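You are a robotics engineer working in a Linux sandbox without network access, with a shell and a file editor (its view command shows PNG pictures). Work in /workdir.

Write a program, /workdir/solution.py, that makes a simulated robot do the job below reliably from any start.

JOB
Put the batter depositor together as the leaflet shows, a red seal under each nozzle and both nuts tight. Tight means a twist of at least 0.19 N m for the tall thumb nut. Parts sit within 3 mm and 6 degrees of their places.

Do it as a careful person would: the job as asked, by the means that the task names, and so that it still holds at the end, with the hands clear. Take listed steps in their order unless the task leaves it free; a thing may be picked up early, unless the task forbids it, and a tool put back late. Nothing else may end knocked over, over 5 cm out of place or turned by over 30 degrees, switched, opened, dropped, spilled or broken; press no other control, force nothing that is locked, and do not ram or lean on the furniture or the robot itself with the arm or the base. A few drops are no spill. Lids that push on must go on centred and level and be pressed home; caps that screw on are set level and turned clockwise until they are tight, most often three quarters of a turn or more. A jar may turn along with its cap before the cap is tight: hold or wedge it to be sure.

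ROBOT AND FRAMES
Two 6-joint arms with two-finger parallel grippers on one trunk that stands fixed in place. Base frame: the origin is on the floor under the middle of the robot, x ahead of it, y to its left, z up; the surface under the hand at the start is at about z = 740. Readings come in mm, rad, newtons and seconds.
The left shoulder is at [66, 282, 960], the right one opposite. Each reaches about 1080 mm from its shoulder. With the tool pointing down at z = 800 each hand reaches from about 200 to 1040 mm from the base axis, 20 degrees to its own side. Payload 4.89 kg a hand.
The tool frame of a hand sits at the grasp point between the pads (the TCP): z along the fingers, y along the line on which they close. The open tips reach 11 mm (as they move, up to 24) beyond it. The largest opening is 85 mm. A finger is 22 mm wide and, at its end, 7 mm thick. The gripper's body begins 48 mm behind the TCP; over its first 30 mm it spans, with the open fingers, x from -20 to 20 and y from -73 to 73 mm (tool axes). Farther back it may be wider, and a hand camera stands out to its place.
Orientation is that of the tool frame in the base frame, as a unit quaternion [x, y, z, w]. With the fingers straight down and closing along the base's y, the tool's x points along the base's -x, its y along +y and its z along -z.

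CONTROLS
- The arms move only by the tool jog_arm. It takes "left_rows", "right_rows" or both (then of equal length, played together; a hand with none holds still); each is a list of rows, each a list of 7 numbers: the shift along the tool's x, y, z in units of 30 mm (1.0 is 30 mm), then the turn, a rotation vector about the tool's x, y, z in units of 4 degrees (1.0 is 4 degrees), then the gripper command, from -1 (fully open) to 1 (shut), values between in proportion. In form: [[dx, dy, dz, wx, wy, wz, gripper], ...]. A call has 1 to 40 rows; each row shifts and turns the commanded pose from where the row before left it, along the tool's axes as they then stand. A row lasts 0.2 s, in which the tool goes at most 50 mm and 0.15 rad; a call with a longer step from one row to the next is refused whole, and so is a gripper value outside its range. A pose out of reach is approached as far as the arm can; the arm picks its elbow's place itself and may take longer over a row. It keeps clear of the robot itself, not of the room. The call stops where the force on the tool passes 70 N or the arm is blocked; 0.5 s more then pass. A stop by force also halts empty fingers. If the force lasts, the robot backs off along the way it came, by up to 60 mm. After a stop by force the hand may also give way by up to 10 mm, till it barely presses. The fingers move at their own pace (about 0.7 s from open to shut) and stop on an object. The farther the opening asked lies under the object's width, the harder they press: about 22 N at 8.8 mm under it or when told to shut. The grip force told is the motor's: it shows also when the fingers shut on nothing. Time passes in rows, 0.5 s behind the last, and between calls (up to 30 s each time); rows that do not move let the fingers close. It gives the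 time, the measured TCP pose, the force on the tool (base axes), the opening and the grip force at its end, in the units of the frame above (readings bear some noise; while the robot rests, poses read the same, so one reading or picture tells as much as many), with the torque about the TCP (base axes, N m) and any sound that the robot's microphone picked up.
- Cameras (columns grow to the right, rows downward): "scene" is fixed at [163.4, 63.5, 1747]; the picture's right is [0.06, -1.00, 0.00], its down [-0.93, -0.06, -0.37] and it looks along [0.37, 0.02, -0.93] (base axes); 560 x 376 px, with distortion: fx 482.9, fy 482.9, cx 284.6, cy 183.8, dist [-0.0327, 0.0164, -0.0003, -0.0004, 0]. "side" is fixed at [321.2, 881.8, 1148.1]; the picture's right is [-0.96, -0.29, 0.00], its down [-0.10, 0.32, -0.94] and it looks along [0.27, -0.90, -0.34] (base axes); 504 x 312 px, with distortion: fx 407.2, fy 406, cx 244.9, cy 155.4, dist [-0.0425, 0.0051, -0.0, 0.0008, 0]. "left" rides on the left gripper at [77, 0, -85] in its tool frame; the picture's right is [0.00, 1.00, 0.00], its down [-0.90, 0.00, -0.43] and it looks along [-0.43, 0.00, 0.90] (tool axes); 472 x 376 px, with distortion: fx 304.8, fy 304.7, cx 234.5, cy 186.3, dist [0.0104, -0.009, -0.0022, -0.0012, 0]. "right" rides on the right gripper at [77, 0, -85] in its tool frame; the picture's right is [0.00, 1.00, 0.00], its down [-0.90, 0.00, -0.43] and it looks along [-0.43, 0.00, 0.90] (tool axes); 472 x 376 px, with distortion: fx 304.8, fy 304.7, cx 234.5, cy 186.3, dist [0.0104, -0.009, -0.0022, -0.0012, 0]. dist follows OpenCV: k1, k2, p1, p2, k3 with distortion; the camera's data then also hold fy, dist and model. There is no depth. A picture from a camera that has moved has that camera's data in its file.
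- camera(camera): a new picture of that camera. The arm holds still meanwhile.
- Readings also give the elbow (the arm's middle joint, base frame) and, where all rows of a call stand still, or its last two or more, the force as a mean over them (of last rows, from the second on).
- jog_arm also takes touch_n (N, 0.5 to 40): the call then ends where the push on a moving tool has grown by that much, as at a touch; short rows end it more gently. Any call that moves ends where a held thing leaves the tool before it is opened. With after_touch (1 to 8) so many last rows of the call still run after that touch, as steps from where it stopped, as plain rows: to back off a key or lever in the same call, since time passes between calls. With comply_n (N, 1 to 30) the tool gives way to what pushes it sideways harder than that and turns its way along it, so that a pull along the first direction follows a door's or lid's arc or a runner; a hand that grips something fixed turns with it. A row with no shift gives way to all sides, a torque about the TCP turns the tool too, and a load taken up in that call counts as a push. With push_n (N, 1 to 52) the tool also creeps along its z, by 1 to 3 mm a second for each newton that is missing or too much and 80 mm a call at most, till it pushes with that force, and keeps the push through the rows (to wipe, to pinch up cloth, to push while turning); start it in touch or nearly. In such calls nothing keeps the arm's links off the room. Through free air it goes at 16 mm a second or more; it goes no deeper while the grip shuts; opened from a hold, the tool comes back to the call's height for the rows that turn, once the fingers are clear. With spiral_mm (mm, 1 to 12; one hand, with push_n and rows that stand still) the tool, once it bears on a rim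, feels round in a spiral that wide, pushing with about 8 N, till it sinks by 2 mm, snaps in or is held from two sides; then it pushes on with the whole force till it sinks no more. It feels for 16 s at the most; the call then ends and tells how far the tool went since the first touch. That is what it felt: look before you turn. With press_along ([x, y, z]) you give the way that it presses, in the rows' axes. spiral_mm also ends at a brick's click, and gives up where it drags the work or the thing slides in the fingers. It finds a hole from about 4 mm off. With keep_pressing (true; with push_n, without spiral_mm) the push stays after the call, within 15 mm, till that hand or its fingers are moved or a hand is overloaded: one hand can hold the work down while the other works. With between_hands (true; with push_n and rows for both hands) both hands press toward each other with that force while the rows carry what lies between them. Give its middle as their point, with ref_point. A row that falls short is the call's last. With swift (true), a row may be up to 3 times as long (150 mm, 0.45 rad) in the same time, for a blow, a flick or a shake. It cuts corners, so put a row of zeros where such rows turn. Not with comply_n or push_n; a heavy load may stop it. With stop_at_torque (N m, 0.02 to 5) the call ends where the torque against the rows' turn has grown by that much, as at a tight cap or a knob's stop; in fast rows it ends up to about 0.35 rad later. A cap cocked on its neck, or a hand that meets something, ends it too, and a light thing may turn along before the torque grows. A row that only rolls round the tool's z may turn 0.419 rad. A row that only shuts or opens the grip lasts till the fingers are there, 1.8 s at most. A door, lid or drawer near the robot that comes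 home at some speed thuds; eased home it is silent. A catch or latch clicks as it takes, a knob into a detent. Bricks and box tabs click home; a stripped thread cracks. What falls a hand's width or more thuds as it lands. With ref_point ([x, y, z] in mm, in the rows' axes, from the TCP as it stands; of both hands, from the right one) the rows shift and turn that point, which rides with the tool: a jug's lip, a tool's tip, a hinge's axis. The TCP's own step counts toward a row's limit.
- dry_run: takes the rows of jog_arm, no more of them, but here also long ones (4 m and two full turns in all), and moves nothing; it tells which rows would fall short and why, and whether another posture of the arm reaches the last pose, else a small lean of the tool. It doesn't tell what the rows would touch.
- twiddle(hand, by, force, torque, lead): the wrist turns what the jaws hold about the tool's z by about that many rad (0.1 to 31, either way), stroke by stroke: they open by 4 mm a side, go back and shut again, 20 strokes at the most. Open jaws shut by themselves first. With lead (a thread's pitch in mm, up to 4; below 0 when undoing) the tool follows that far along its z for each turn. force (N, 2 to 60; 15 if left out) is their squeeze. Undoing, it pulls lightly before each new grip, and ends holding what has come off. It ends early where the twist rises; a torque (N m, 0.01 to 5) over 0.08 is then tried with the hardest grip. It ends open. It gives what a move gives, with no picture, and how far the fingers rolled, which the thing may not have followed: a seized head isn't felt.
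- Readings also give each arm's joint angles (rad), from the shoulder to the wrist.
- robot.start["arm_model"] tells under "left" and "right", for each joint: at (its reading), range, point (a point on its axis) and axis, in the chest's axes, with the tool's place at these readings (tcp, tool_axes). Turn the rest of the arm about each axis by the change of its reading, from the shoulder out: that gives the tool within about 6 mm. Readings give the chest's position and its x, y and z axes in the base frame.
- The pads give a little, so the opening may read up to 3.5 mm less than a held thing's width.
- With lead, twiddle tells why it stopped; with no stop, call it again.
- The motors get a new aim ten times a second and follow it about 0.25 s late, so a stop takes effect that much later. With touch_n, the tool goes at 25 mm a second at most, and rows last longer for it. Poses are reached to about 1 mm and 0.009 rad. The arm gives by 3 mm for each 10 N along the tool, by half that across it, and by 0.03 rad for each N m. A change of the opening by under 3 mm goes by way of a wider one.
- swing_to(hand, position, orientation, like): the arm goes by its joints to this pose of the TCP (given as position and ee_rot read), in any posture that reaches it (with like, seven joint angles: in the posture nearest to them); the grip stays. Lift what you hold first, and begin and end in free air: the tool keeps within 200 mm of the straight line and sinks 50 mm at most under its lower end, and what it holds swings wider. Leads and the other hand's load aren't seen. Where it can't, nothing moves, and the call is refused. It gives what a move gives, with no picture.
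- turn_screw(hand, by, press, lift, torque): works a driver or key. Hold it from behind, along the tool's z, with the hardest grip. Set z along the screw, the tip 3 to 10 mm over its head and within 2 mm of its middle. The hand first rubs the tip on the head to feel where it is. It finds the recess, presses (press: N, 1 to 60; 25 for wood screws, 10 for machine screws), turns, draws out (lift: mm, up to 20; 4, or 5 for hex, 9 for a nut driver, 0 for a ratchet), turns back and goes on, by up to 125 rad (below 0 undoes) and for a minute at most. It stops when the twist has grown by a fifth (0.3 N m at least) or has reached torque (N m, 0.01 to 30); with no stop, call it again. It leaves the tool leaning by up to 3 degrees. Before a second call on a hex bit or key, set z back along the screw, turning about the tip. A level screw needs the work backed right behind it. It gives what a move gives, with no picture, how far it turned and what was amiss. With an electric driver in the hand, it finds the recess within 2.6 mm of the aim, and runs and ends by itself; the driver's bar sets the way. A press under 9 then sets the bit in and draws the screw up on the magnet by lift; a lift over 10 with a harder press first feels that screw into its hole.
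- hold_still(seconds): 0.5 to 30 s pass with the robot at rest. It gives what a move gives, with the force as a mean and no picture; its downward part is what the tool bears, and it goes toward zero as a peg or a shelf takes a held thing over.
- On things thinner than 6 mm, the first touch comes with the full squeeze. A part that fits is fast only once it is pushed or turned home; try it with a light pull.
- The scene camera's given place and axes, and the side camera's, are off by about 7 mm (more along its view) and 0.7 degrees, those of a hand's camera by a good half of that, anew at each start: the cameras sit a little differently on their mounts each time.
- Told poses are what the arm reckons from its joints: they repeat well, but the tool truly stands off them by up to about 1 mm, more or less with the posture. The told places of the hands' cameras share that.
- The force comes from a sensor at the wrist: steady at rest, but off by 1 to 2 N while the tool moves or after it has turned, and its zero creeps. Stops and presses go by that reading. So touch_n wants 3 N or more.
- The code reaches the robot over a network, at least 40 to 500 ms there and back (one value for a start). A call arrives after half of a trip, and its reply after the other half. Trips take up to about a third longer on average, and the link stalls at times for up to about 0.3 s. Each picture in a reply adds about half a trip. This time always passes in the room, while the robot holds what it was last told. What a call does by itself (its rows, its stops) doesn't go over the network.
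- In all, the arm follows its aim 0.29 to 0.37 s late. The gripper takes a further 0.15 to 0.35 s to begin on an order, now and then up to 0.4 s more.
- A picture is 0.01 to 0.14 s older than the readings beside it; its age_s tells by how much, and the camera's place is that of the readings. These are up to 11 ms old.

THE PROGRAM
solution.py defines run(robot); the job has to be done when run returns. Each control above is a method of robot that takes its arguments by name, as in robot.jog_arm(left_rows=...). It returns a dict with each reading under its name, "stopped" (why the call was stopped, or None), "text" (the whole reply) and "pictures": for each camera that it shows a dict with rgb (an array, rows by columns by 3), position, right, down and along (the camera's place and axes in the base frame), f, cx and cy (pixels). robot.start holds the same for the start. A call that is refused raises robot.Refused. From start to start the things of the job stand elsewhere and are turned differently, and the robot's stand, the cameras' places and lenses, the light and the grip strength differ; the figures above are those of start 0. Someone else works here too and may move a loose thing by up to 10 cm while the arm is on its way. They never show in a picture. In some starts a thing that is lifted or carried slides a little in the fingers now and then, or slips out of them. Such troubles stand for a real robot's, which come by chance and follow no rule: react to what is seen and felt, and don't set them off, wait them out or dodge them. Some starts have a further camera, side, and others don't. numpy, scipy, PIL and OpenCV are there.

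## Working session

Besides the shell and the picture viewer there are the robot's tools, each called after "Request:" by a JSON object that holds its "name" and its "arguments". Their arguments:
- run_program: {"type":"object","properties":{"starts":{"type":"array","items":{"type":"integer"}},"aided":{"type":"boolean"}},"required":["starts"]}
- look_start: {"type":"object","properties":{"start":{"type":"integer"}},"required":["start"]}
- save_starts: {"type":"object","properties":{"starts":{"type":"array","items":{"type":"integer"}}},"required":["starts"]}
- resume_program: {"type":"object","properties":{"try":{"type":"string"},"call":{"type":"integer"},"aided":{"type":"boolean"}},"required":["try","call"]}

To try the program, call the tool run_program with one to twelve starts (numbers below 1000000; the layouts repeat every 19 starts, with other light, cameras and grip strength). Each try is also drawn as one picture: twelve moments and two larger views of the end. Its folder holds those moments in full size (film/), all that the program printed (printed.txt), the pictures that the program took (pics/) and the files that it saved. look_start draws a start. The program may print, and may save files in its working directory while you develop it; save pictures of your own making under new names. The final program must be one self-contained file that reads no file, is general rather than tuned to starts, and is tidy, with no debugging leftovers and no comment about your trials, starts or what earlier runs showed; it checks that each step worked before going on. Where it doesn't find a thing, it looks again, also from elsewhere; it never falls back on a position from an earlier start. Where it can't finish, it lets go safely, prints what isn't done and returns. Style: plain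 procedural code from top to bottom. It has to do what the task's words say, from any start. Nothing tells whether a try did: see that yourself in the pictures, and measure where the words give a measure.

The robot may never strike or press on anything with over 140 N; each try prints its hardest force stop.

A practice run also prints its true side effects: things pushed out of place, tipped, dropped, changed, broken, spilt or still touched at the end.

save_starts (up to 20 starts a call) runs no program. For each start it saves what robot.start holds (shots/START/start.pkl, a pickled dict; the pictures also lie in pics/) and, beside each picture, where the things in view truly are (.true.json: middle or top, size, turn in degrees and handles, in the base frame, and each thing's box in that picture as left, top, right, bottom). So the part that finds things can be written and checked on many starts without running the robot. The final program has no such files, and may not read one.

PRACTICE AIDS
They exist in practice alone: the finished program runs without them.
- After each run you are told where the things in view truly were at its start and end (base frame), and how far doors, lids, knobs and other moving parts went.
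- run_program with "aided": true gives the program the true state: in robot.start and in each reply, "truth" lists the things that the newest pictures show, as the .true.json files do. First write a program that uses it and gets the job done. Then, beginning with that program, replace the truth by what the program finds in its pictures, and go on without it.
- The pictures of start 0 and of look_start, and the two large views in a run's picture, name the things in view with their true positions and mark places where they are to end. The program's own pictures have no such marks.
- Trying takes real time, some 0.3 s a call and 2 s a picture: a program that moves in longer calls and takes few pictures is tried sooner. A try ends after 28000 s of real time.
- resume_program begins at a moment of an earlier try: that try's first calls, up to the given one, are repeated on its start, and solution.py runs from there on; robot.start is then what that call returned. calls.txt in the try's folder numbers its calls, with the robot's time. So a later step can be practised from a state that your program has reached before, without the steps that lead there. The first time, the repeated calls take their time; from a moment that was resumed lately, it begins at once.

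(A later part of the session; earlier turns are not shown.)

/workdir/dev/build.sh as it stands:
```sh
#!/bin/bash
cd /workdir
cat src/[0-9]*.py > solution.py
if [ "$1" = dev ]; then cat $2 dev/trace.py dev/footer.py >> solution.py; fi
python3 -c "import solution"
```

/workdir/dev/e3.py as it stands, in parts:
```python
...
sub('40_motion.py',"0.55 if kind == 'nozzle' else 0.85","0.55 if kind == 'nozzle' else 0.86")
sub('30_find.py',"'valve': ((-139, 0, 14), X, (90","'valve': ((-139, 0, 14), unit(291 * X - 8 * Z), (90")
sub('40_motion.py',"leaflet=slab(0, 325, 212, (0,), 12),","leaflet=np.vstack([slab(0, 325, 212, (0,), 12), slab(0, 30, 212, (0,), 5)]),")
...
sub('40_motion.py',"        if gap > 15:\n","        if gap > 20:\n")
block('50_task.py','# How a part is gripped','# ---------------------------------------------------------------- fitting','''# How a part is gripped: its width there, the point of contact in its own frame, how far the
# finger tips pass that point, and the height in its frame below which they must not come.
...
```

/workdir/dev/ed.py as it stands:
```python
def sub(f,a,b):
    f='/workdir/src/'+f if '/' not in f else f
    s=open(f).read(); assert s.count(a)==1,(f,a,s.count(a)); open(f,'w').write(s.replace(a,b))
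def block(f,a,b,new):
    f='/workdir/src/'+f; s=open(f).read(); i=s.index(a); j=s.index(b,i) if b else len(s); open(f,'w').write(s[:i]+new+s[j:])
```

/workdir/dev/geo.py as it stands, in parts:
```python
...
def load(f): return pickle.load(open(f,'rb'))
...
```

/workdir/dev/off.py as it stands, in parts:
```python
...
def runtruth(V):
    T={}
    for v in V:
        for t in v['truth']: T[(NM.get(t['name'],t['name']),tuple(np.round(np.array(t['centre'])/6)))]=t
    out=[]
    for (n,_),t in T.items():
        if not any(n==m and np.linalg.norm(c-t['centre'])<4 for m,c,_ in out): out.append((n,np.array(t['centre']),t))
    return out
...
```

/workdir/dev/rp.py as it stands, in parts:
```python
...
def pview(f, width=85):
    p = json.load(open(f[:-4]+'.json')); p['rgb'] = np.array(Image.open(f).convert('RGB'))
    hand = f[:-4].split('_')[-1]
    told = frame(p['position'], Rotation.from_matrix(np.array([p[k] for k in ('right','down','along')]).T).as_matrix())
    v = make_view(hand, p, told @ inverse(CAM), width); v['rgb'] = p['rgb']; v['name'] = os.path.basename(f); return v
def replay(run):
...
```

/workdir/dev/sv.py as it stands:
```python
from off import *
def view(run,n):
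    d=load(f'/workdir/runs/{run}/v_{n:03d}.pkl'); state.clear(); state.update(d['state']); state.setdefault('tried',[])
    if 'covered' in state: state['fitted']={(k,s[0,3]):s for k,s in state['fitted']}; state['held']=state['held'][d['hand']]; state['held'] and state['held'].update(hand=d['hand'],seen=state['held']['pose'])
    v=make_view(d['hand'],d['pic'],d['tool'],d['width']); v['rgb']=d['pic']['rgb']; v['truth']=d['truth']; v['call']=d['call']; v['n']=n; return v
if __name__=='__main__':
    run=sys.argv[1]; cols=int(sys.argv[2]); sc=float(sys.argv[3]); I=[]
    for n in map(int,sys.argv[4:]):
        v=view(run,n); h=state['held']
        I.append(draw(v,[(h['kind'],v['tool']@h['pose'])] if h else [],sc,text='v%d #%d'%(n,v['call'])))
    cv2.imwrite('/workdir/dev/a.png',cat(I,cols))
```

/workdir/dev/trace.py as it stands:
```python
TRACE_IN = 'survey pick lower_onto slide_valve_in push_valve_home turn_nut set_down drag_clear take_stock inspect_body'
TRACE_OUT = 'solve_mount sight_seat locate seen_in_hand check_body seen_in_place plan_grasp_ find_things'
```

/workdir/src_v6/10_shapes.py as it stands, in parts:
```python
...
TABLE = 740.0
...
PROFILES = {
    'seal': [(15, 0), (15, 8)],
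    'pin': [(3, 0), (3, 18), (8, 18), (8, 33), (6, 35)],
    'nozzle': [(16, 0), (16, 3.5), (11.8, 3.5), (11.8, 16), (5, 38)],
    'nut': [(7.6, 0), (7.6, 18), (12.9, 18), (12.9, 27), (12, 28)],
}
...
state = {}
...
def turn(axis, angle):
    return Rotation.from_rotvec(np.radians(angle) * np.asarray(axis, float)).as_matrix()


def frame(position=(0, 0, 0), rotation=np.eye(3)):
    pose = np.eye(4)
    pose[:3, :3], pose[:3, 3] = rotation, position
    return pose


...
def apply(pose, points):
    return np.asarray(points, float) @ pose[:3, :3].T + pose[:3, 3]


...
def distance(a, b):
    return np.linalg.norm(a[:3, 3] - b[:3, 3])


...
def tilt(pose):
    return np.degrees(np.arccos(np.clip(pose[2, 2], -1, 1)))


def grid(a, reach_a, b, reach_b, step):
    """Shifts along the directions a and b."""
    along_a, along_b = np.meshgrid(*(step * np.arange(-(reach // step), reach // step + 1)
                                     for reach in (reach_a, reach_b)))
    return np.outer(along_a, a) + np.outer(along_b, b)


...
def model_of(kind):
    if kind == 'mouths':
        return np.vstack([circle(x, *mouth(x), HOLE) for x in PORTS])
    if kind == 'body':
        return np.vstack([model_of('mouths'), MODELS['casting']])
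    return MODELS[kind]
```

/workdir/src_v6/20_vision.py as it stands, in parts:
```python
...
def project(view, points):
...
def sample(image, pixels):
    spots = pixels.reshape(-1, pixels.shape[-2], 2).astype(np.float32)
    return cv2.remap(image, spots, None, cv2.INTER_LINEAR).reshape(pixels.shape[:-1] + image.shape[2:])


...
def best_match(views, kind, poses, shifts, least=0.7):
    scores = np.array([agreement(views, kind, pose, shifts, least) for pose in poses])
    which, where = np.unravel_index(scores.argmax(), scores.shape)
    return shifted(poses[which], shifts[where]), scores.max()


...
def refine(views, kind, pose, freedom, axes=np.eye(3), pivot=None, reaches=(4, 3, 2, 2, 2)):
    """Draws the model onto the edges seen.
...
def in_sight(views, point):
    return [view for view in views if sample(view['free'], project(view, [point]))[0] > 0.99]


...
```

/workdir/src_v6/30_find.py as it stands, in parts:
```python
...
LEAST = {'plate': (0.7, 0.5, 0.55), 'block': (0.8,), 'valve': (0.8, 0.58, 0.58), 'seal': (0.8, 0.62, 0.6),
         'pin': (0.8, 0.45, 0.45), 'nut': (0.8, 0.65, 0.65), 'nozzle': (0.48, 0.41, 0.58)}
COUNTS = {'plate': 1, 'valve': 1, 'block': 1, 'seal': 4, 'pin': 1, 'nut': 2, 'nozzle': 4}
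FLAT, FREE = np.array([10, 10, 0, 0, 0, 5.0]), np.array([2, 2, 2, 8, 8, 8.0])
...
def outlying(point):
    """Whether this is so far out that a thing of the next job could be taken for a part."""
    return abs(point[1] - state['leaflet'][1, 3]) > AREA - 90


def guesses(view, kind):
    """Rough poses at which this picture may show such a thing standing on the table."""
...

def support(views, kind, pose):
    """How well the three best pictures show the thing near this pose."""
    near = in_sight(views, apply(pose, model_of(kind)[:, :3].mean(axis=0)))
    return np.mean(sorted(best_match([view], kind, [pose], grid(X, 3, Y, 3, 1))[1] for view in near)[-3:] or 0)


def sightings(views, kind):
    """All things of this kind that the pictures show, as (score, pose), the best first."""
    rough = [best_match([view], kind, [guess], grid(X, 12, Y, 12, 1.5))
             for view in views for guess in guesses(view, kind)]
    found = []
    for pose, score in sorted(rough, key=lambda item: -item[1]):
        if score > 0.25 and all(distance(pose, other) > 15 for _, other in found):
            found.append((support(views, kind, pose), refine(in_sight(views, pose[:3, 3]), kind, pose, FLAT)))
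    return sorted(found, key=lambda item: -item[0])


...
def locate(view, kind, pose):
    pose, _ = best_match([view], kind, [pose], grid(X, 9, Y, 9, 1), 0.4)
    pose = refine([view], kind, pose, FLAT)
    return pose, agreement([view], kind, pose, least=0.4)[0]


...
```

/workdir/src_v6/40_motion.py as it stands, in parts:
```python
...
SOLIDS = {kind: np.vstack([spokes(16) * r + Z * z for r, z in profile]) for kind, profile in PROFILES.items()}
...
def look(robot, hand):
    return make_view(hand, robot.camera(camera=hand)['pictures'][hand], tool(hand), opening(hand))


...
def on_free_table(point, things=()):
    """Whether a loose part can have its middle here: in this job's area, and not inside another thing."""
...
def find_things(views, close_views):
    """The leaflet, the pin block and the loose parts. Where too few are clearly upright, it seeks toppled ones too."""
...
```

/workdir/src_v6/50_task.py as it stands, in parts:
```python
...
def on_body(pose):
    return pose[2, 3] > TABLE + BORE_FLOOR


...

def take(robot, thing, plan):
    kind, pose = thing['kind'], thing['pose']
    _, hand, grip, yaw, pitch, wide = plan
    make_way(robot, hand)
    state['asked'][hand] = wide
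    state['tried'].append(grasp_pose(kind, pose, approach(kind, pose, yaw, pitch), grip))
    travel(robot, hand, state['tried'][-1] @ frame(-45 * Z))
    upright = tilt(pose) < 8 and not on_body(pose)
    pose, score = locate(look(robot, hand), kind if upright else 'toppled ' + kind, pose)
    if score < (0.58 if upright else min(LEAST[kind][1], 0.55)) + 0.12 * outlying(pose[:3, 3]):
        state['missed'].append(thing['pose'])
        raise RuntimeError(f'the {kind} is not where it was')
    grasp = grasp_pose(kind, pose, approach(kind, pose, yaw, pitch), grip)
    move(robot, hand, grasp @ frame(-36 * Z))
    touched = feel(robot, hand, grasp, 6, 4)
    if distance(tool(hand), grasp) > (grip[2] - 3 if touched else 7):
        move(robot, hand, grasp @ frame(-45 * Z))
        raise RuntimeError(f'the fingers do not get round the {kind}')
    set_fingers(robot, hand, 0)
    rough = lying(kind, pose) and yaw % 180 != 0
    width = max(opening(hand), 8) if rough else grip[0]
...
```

```bash
cd /workdir/dev && python - <<'E'
from ed import *
block('30_find.py','def support(','def sightings(','''def support(views, kind, pose):
    """How well the three best pictures show the thing near this pose. Pictures that cut it off serve only at need."""
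    points = apply(pose, model_of(kind)[:, :3])
    near = in_sight(views, points.mean(axis=0))
    whole = [view for view in near if sample(view['free'], project(view, points)).mean() > 0.7]
    scores = [best_match([view], kind, [pose], grid(X, 3, Y, 3, 1))[1] for view in (whole if len(whole) > 1 else near)]
    return np.mean(sorted(scores)[-3:] or 0)


''')
sub('50_task.py','''    upright = tilt(pose) < 8 and not on_body(pose)
    pose, score = locate(look(robot, hand), kind if upright else 'toppled ' + kind, pose)
    if score < (0.58 if upright else min(LEAST[kind][1], 0.55)) + 0.12 * outlying(pose[:3, 3]):
        state['missed'].append(thing['pose'])
        raise RuntimeError(f'the {kind} is not where it was')
''','''    pose = close_sighting(look(robot, hand), kind, pose)
    if pose is None:
        state['missed'].append(thing['pose'])
        raise RuntimeError(f'the {kind} is not where it was')
    if tilt(pose) < tilt(thing['pose']) - 4:
        thing['pose'] = pose
        return
''')
sub('50_task.py','''def take(robot, thing, plan):
''','''def close_sighting(view, kind, pose):
    """The part's pose as seen from just above it, or None. One that seemed toppled may prove to stand upright."""
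    upright = tilt(pose) < 8 and not on_body(pose)
    pose, score = locate(view, kind if upright else 'toppled ' + kind, pose)
    if kind in PROFILES and not upright and not on_body(pose):
        standing, rival = locate(view, kind, frame(apply(pose, SOLIDS[kind].mean(axis=0)) * [1, 1, 0] + TABLE * Z))
        if rival > score + 0.12:
            pose, score, upright = standing, rival, True
    least = (0.58 if upright else min(LEAST[kind][1], 0.55)) + 0.12 * outlying(pose[:3, 3])
    return pose if score > least else None


def take(robot, thing, plan):
    """Grips the thing as planned. If it stands otherwise than was thought, it is left for a new plan."""
''')
E
cat > t32.py <<'E'
from rp import *
import sv
new_support=support
def old_support(views, kind, pose):
    near = in_sight(views, apply(pose, model_of(kind)[:, :3].mean(axis=0)))
    return np.mean(sorted(best_match([view], kind, [pose], grid(X, 3, Y, 3, 1))[1] for view in near)[-3:] or 0)
for run in sys.argv[1:]:
    V,fs=replay(run); out=[]
    for kind,n in {**COUNTS,'body':1}.items():
        S=[(s,p) for s,p in sightings(V,kind) if kind=='body' or on_free_table(p[:3,3])]
        a=[s for s,p in S]+[0]*5; b=[old_support(V,kind,p) for s,p in S]+[0]*5
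        out.append('%s %.2f/%.2f (%.2f/%.2f)'%(kind[:3],min(a[:n]),max(a[n:]),min(b[:n]),max(b[n:])))
    print(run[-3:],' '.join(out).replace('0.','.'),flush=True)
E
(timeout 570 python t32.py 030_start{129,118,119,120,121,122} > /tmp/a1 2>&1 & timeout 570 python t32.py 030_start{123,124,125,126,127,128} > /tmp/a2 2>&1; wait); cat /tmp/a1 /tmp/a2
```

```text
129 pla .99/.70 (.99/.70) val .93/.66 (.97/.69) blo .94/.70 (.94/.75) sea .99/.49 (.99/.49) pin .96/.73 (.96/.68) nut .95/.49 (.95/.49) noz .79/.62 (.76/.62) bod .90/.61 (.93/.67)
118 pla .98/.74 (.99/.74) val .95/.73 (.95/.74) blo .95/.55 (.96/.55) sea .99/.23 (.99/.32) pin .96/.75 (.96/.71) nut .96/.61 (.96/.63) noz .84/.54 (.85/.57) bod .90/.61 (.90/.66)
119 pla 1.00/.80 (1.00/.85) val .93/.69 (.96/.70) blo .94/.56 (.95/.57) sea .99/.31 (.99/.31) pin .96/.74 (.96/.74) nut .97/.68 (.97/.71) noz .84/.54 (.85/.57) bod .91/.63 (.91/.63)
120 pla .99/.74 (.99/.74) val .95/.64 (.97/.73) blo .92/.50 (.92/.52) sea .99/.00 (.99/.00) pin .96/.00 (.96/.00) nut .97/.45 (.97/.47) noz .76/.55 (.79/.54) bod .87/.64 (.92/.64)
121 pla 1.00/.74 (1.00/.79) val .90/.62 (.95/.64) blo .95/.55 (.95/.57) sea .99/.34 (.99/.34) pin .98/.74 (.98/.75) nut .96/.77 (.96/.79) noz .85/.51 (.82/.52) bod .89/.64 (.90/.67)
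122 pla .99/.72 (.99/.72) val .96/.61 (.96/.64) blo .91/.77 (.91/.77) sea .99/.25 (.99/.35) pin .97/.78 (.97/.74) nut .96/.64 (.96/.64) noz .77/.60 (.77/.62) bod .91/.61 (.92/.66)
123 pla 1.00/.72 (1.00/.72) val .96/.61 (.86/.61) blo .91/.59 (.91/.61) sea .99/.37 (.99/.37) pin .95/.78 (.95/.76) nut .96/.60 (.96/.58) noz .73/.61 (.73/.61) bod .89/.60 (.92/.63)
124 pla .99/.71 (1.00/.71) val .91/.64 (.97/.68) blo .94/.61 (.94/.66) sea .99/.37 (.99/.37) pin .97/.77 (.97/.75) nut .97/.65 (.97/.65) noz .83/.63 (.83/.63) bod .93/.62 (.92/.65)
125 pla .99/.70 (1.00/.70) val .95/.65 (.97/.74) blo .91/.57 (.77/.57) sea .99/.37 (.99/.37) pin .95/.77 (.95/.75) nut .97/.65 (.97/.67) noz .78/.57 (.78/.58) bod .80/.53 (.80/.53)
126 pla .98/.76 (1.00/.80) val .96/.69 (.95/.69) blo .92/.52 (.82/.64) sea .99/.36 (.91/.37) pin .95/.76 (.95/.77) nut .96/.65 (.96/.66) noz .82/.53 (.74/.55) bod .90/.58 (.86/.62)
127 pla 1.00/.69 (.90/.69) val .97/.63 (.96/.71) blo .93/.52 (.94/.46) sea .99/.21 (.99/.23) pin .97/.65 (.97/.65) nut .96/.65 (.96/.57) noz .88/.54 (.85/.53) bod .83/.62 (.87/.64)
128 pla .99/.68 (1.00/.68) val .85/.62 (.96/.68) blo .95/.58 (.95/.58) sea .99/.25 (.99/.09) pin .96/.73 (.96/.71) nut .97/.61 (.97/.63) noz .89/.58 (.90/.61) bod .86/.64 (.94/.64)
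```

```bash
cd /workdir/dev && cat > t32.py <<'E'
from rp import *
def old_support(views, kind, pose):
    near = in_sight(views, apply(pose, model_of(kind)[:, :3].mean(axis=0)))
    return np.mean(sorted(best_match([view], kind, [pose], grid(X, 3, Y, 3, 1))[1] for view in near)[-3:] or 0)
def allscores(views, kind):
    rough = [best_match([view], kind, [guess], grid(X, 12, Y, 12, 1.5)) for view in views for guess in guesses(view, kind)]
    found = []
    for pose, score in sorted(rough, key=lambda item: -item[1]):
        if score > 0.25 and all(distance(pose, other) > 15 for _, other in found):
            fine = refine(in_sight(views, pose[:3, 3]), kind, pose, FLAT)
            found.append(((support(views, kind, fine), support(views, kind, pose), old_support(views, kind, pose)), fine))
    return sorted(found, key=lambda item: -item[0][0])
R={}
for run in sys.argv[2:]:
    V,fs=replay(run)
    for kind,n in {**COUNTS,'body':1}.items():
        S=np.array([s for s,p in allscores(V,kind) if kind=='body' or on_free_table(p[:3,3])]+[(0,0,0)]*5)
        R[run,kind]=(S[:n].min(0),S[n:].max(0))
    pickle.dump(R,open(sys.argv[1],'wb'))
E
(timeout 570 python t32.py /tmp/r1.pkl 030_start{129,118,119,120,121,122} > /tmp/a1 2>&1 & timeout 570 python t32.py /tmp/r2.pkl 030_start{128,123,124,125,126,127} > /tmp/a2 2>&1; wait); cat /tmp/a1 /tmp/a2
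python - <<'E'
import pickle, numpy as np
R={**pickle.load(open('/tmp/r1.pkl','rb')),**pickle.load(open('/tmp/r2.pkl','rb'))}
print(len(R)//8,'runs; columns: new at refined, new at rough, old at rough')
for k in dict.fromkeys(k for _,k in R):
    T=np.array([v[0] for (r,kk),v in R.items() if kk==k]); F=np.array([v[1] for (r,kk),v in R.items() if kk==k])
    print(k,'worst true',T.min(0).round(2),'best false',F.max(0).round(2),'least gap',(T-F).min(0).round(2))
E
```

```text
12 runs; columns: new at refined, new at rough, old at rough
plate worst true [0.99 0.98 0.9 ] best false [0.81 0.8  0.85] least gap [0.19 0.19 0.14]
valve worst true [0.93 0.85 0.86] best false [0.74 0.73 0.73] least gap [0.21 0.22 0.22]
block worst true [0.9  0.91 0.77] best false [0.77 0.77 0.77] least gap [0.14 0.14 0.14]
seal worst true [0.99 0.99 0.92] best false [0.49 0.49 0.49] least gap [0.5 0.5 0.5]
pin worst true [0.95 0.95 0.95] best false [0.77 0.78 0.78] least gap [0.18 0.17 0.17]
nut worst true [0.95 0.95 0.81] best false [0.79 0.77 0.77] least gap [0.18 0.2  0.2 ]
nozzle worst true [0.73 0.73 0.73] best false [0.63 0.63 0.63] least gap [0.12 0.12 0.1 ]
body worst true [0.8 0.8 0.8] best false [0.65 0.64 0.67] least gap [0.22 0.22 0.22]
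```

```bash
cd /workdir/dev && python - <<'E'
from ed import *
sub('30_find.py','''            found.append((support(views, kind, pose), refine(in_sight(views, pose[:3, 3]), kind, pose, FLAT)))
''','''            pose = refine(in_sight(views, pose[:3, 3]), kind, pose, FLAT)
            found.append((support(views, kind, pose), pose))
''')
E
cat > t33.py <<'E'
from rp import *
V,st,fs=pickle.load(open('/tmp/v129.pkl','rb')); state.update(st)
print([(t['kind'],round(tilt(t['pose']))) for t in find_things(V,[])])
v=pview([f for f in fs if '269_' in f][0],40)
p=close_sighting(v,'nut',frame([477,-253,768],turn(Y,180))); print(p[:3,3],tilt(p))
E
python t33.py
cat > t34.py <<'E'
from sv import *
import re
CZ={'seal':(0,0,4),'pin':(0,0,17.5),'nozzle':(0,0,19),'nut':(0,0,14),'plate':(0,0,4),'valve':(-1,0,14),'block':(0,0,11)}
OLD={}; exec(''.join(open(f).read() for f in sorted(glob.glob('/workdir/src_v6/[0-9]*.py'))),OLD); OLD['state']=state
for run in sys.argv[1:]:
    L=[l for l in open(f'/workdir/runs/{run}/log.txt') if 'find_things' in l][1:]
    for l in L[::2][:3]:
        ns=[int(n) for n in re.findall(r'v(\d+)',l.split('->')[0])][:12]
        V=[view(run,n) for n in ns]; T=runtruth(V); out=[]
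        for kind in ('plate','valve','seal','pin','nut'):
            res=[]
            for f in (sightings,OLD['sightings']):
                S=[p for s,p in f(V,kind) if s>LEAST[kind][0] and on_free_table(p[:3,3])]
                def tag(p):
                    d,t,n=min((np.linalg.norm(q-apply(p,CZ[kind])),t['tilt'],n) for n,q,t in T); return f'T{t}' if d<15 and n==kind else 'X'
                res.append(sorted(map(tag,S)))
            if res[0]!=res[1]: out.append((kind,'new',res[0],'old',res[1]))
        print(run[-3:],ns[0],out or 'same',flush=True)
E
(timeout 500 python t34.py 029_start{83,84,85,86} > /tmp/a1 2>&1 & timeout 500 python t34.py 029_start{87,88,89,90} > /tmp/a2 2>&1; wait); cat /tmp/a1 /tmp/a2
```

```text
[('leaflet', 55), ('plate', 0), ('valve', 0), ('block', 0), ('seal', 0), ('seal', 0), ('seal', 0), ('seal', 0), ('pin', 0), ('nut', 0), ('nut', 0), ('nozzle', 0), ('nozzle', 0), ('nozzle', 0), ('nozzle', 0)]
[ 476.14 -252.52  740.  ] 8.537736462515939e-07
t83 29 same
t83 66 same
t83 105 [('plate', 'new', ['T0'], 'old', ['T0', 'X'])]
t84 37 same
t84 69 same
t84 101 [('plate', 'new', ['T0', 'X'], 'old', ['T0', 'X', 'X'])]
t85 41 same
t85 106 same
t85 137 same
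t86 33 same
t86 83 same
t87 29 same
t87 67 same
t87 99 same
t88 33 same
t88 86 [('pin', 'new', [], 'old', ['X'])]
t88 127 same
t89 59 same
t89 103 same
t90 29 [('plate', 'new', ['T0', 'X'], 'old', ['T0', 'X', 'X'])]
t90 100 same
t90 132 same
```

```bash
cd /workdir && sh dev/build.sh && wc -l solution.py && awk 'length>120' solution.py && grep -n "open(\|pickle\|truth\|log.txt" solution.py; rm -rf src_v7; cp -r src src_v7
```

```text
1594 solution.py
```

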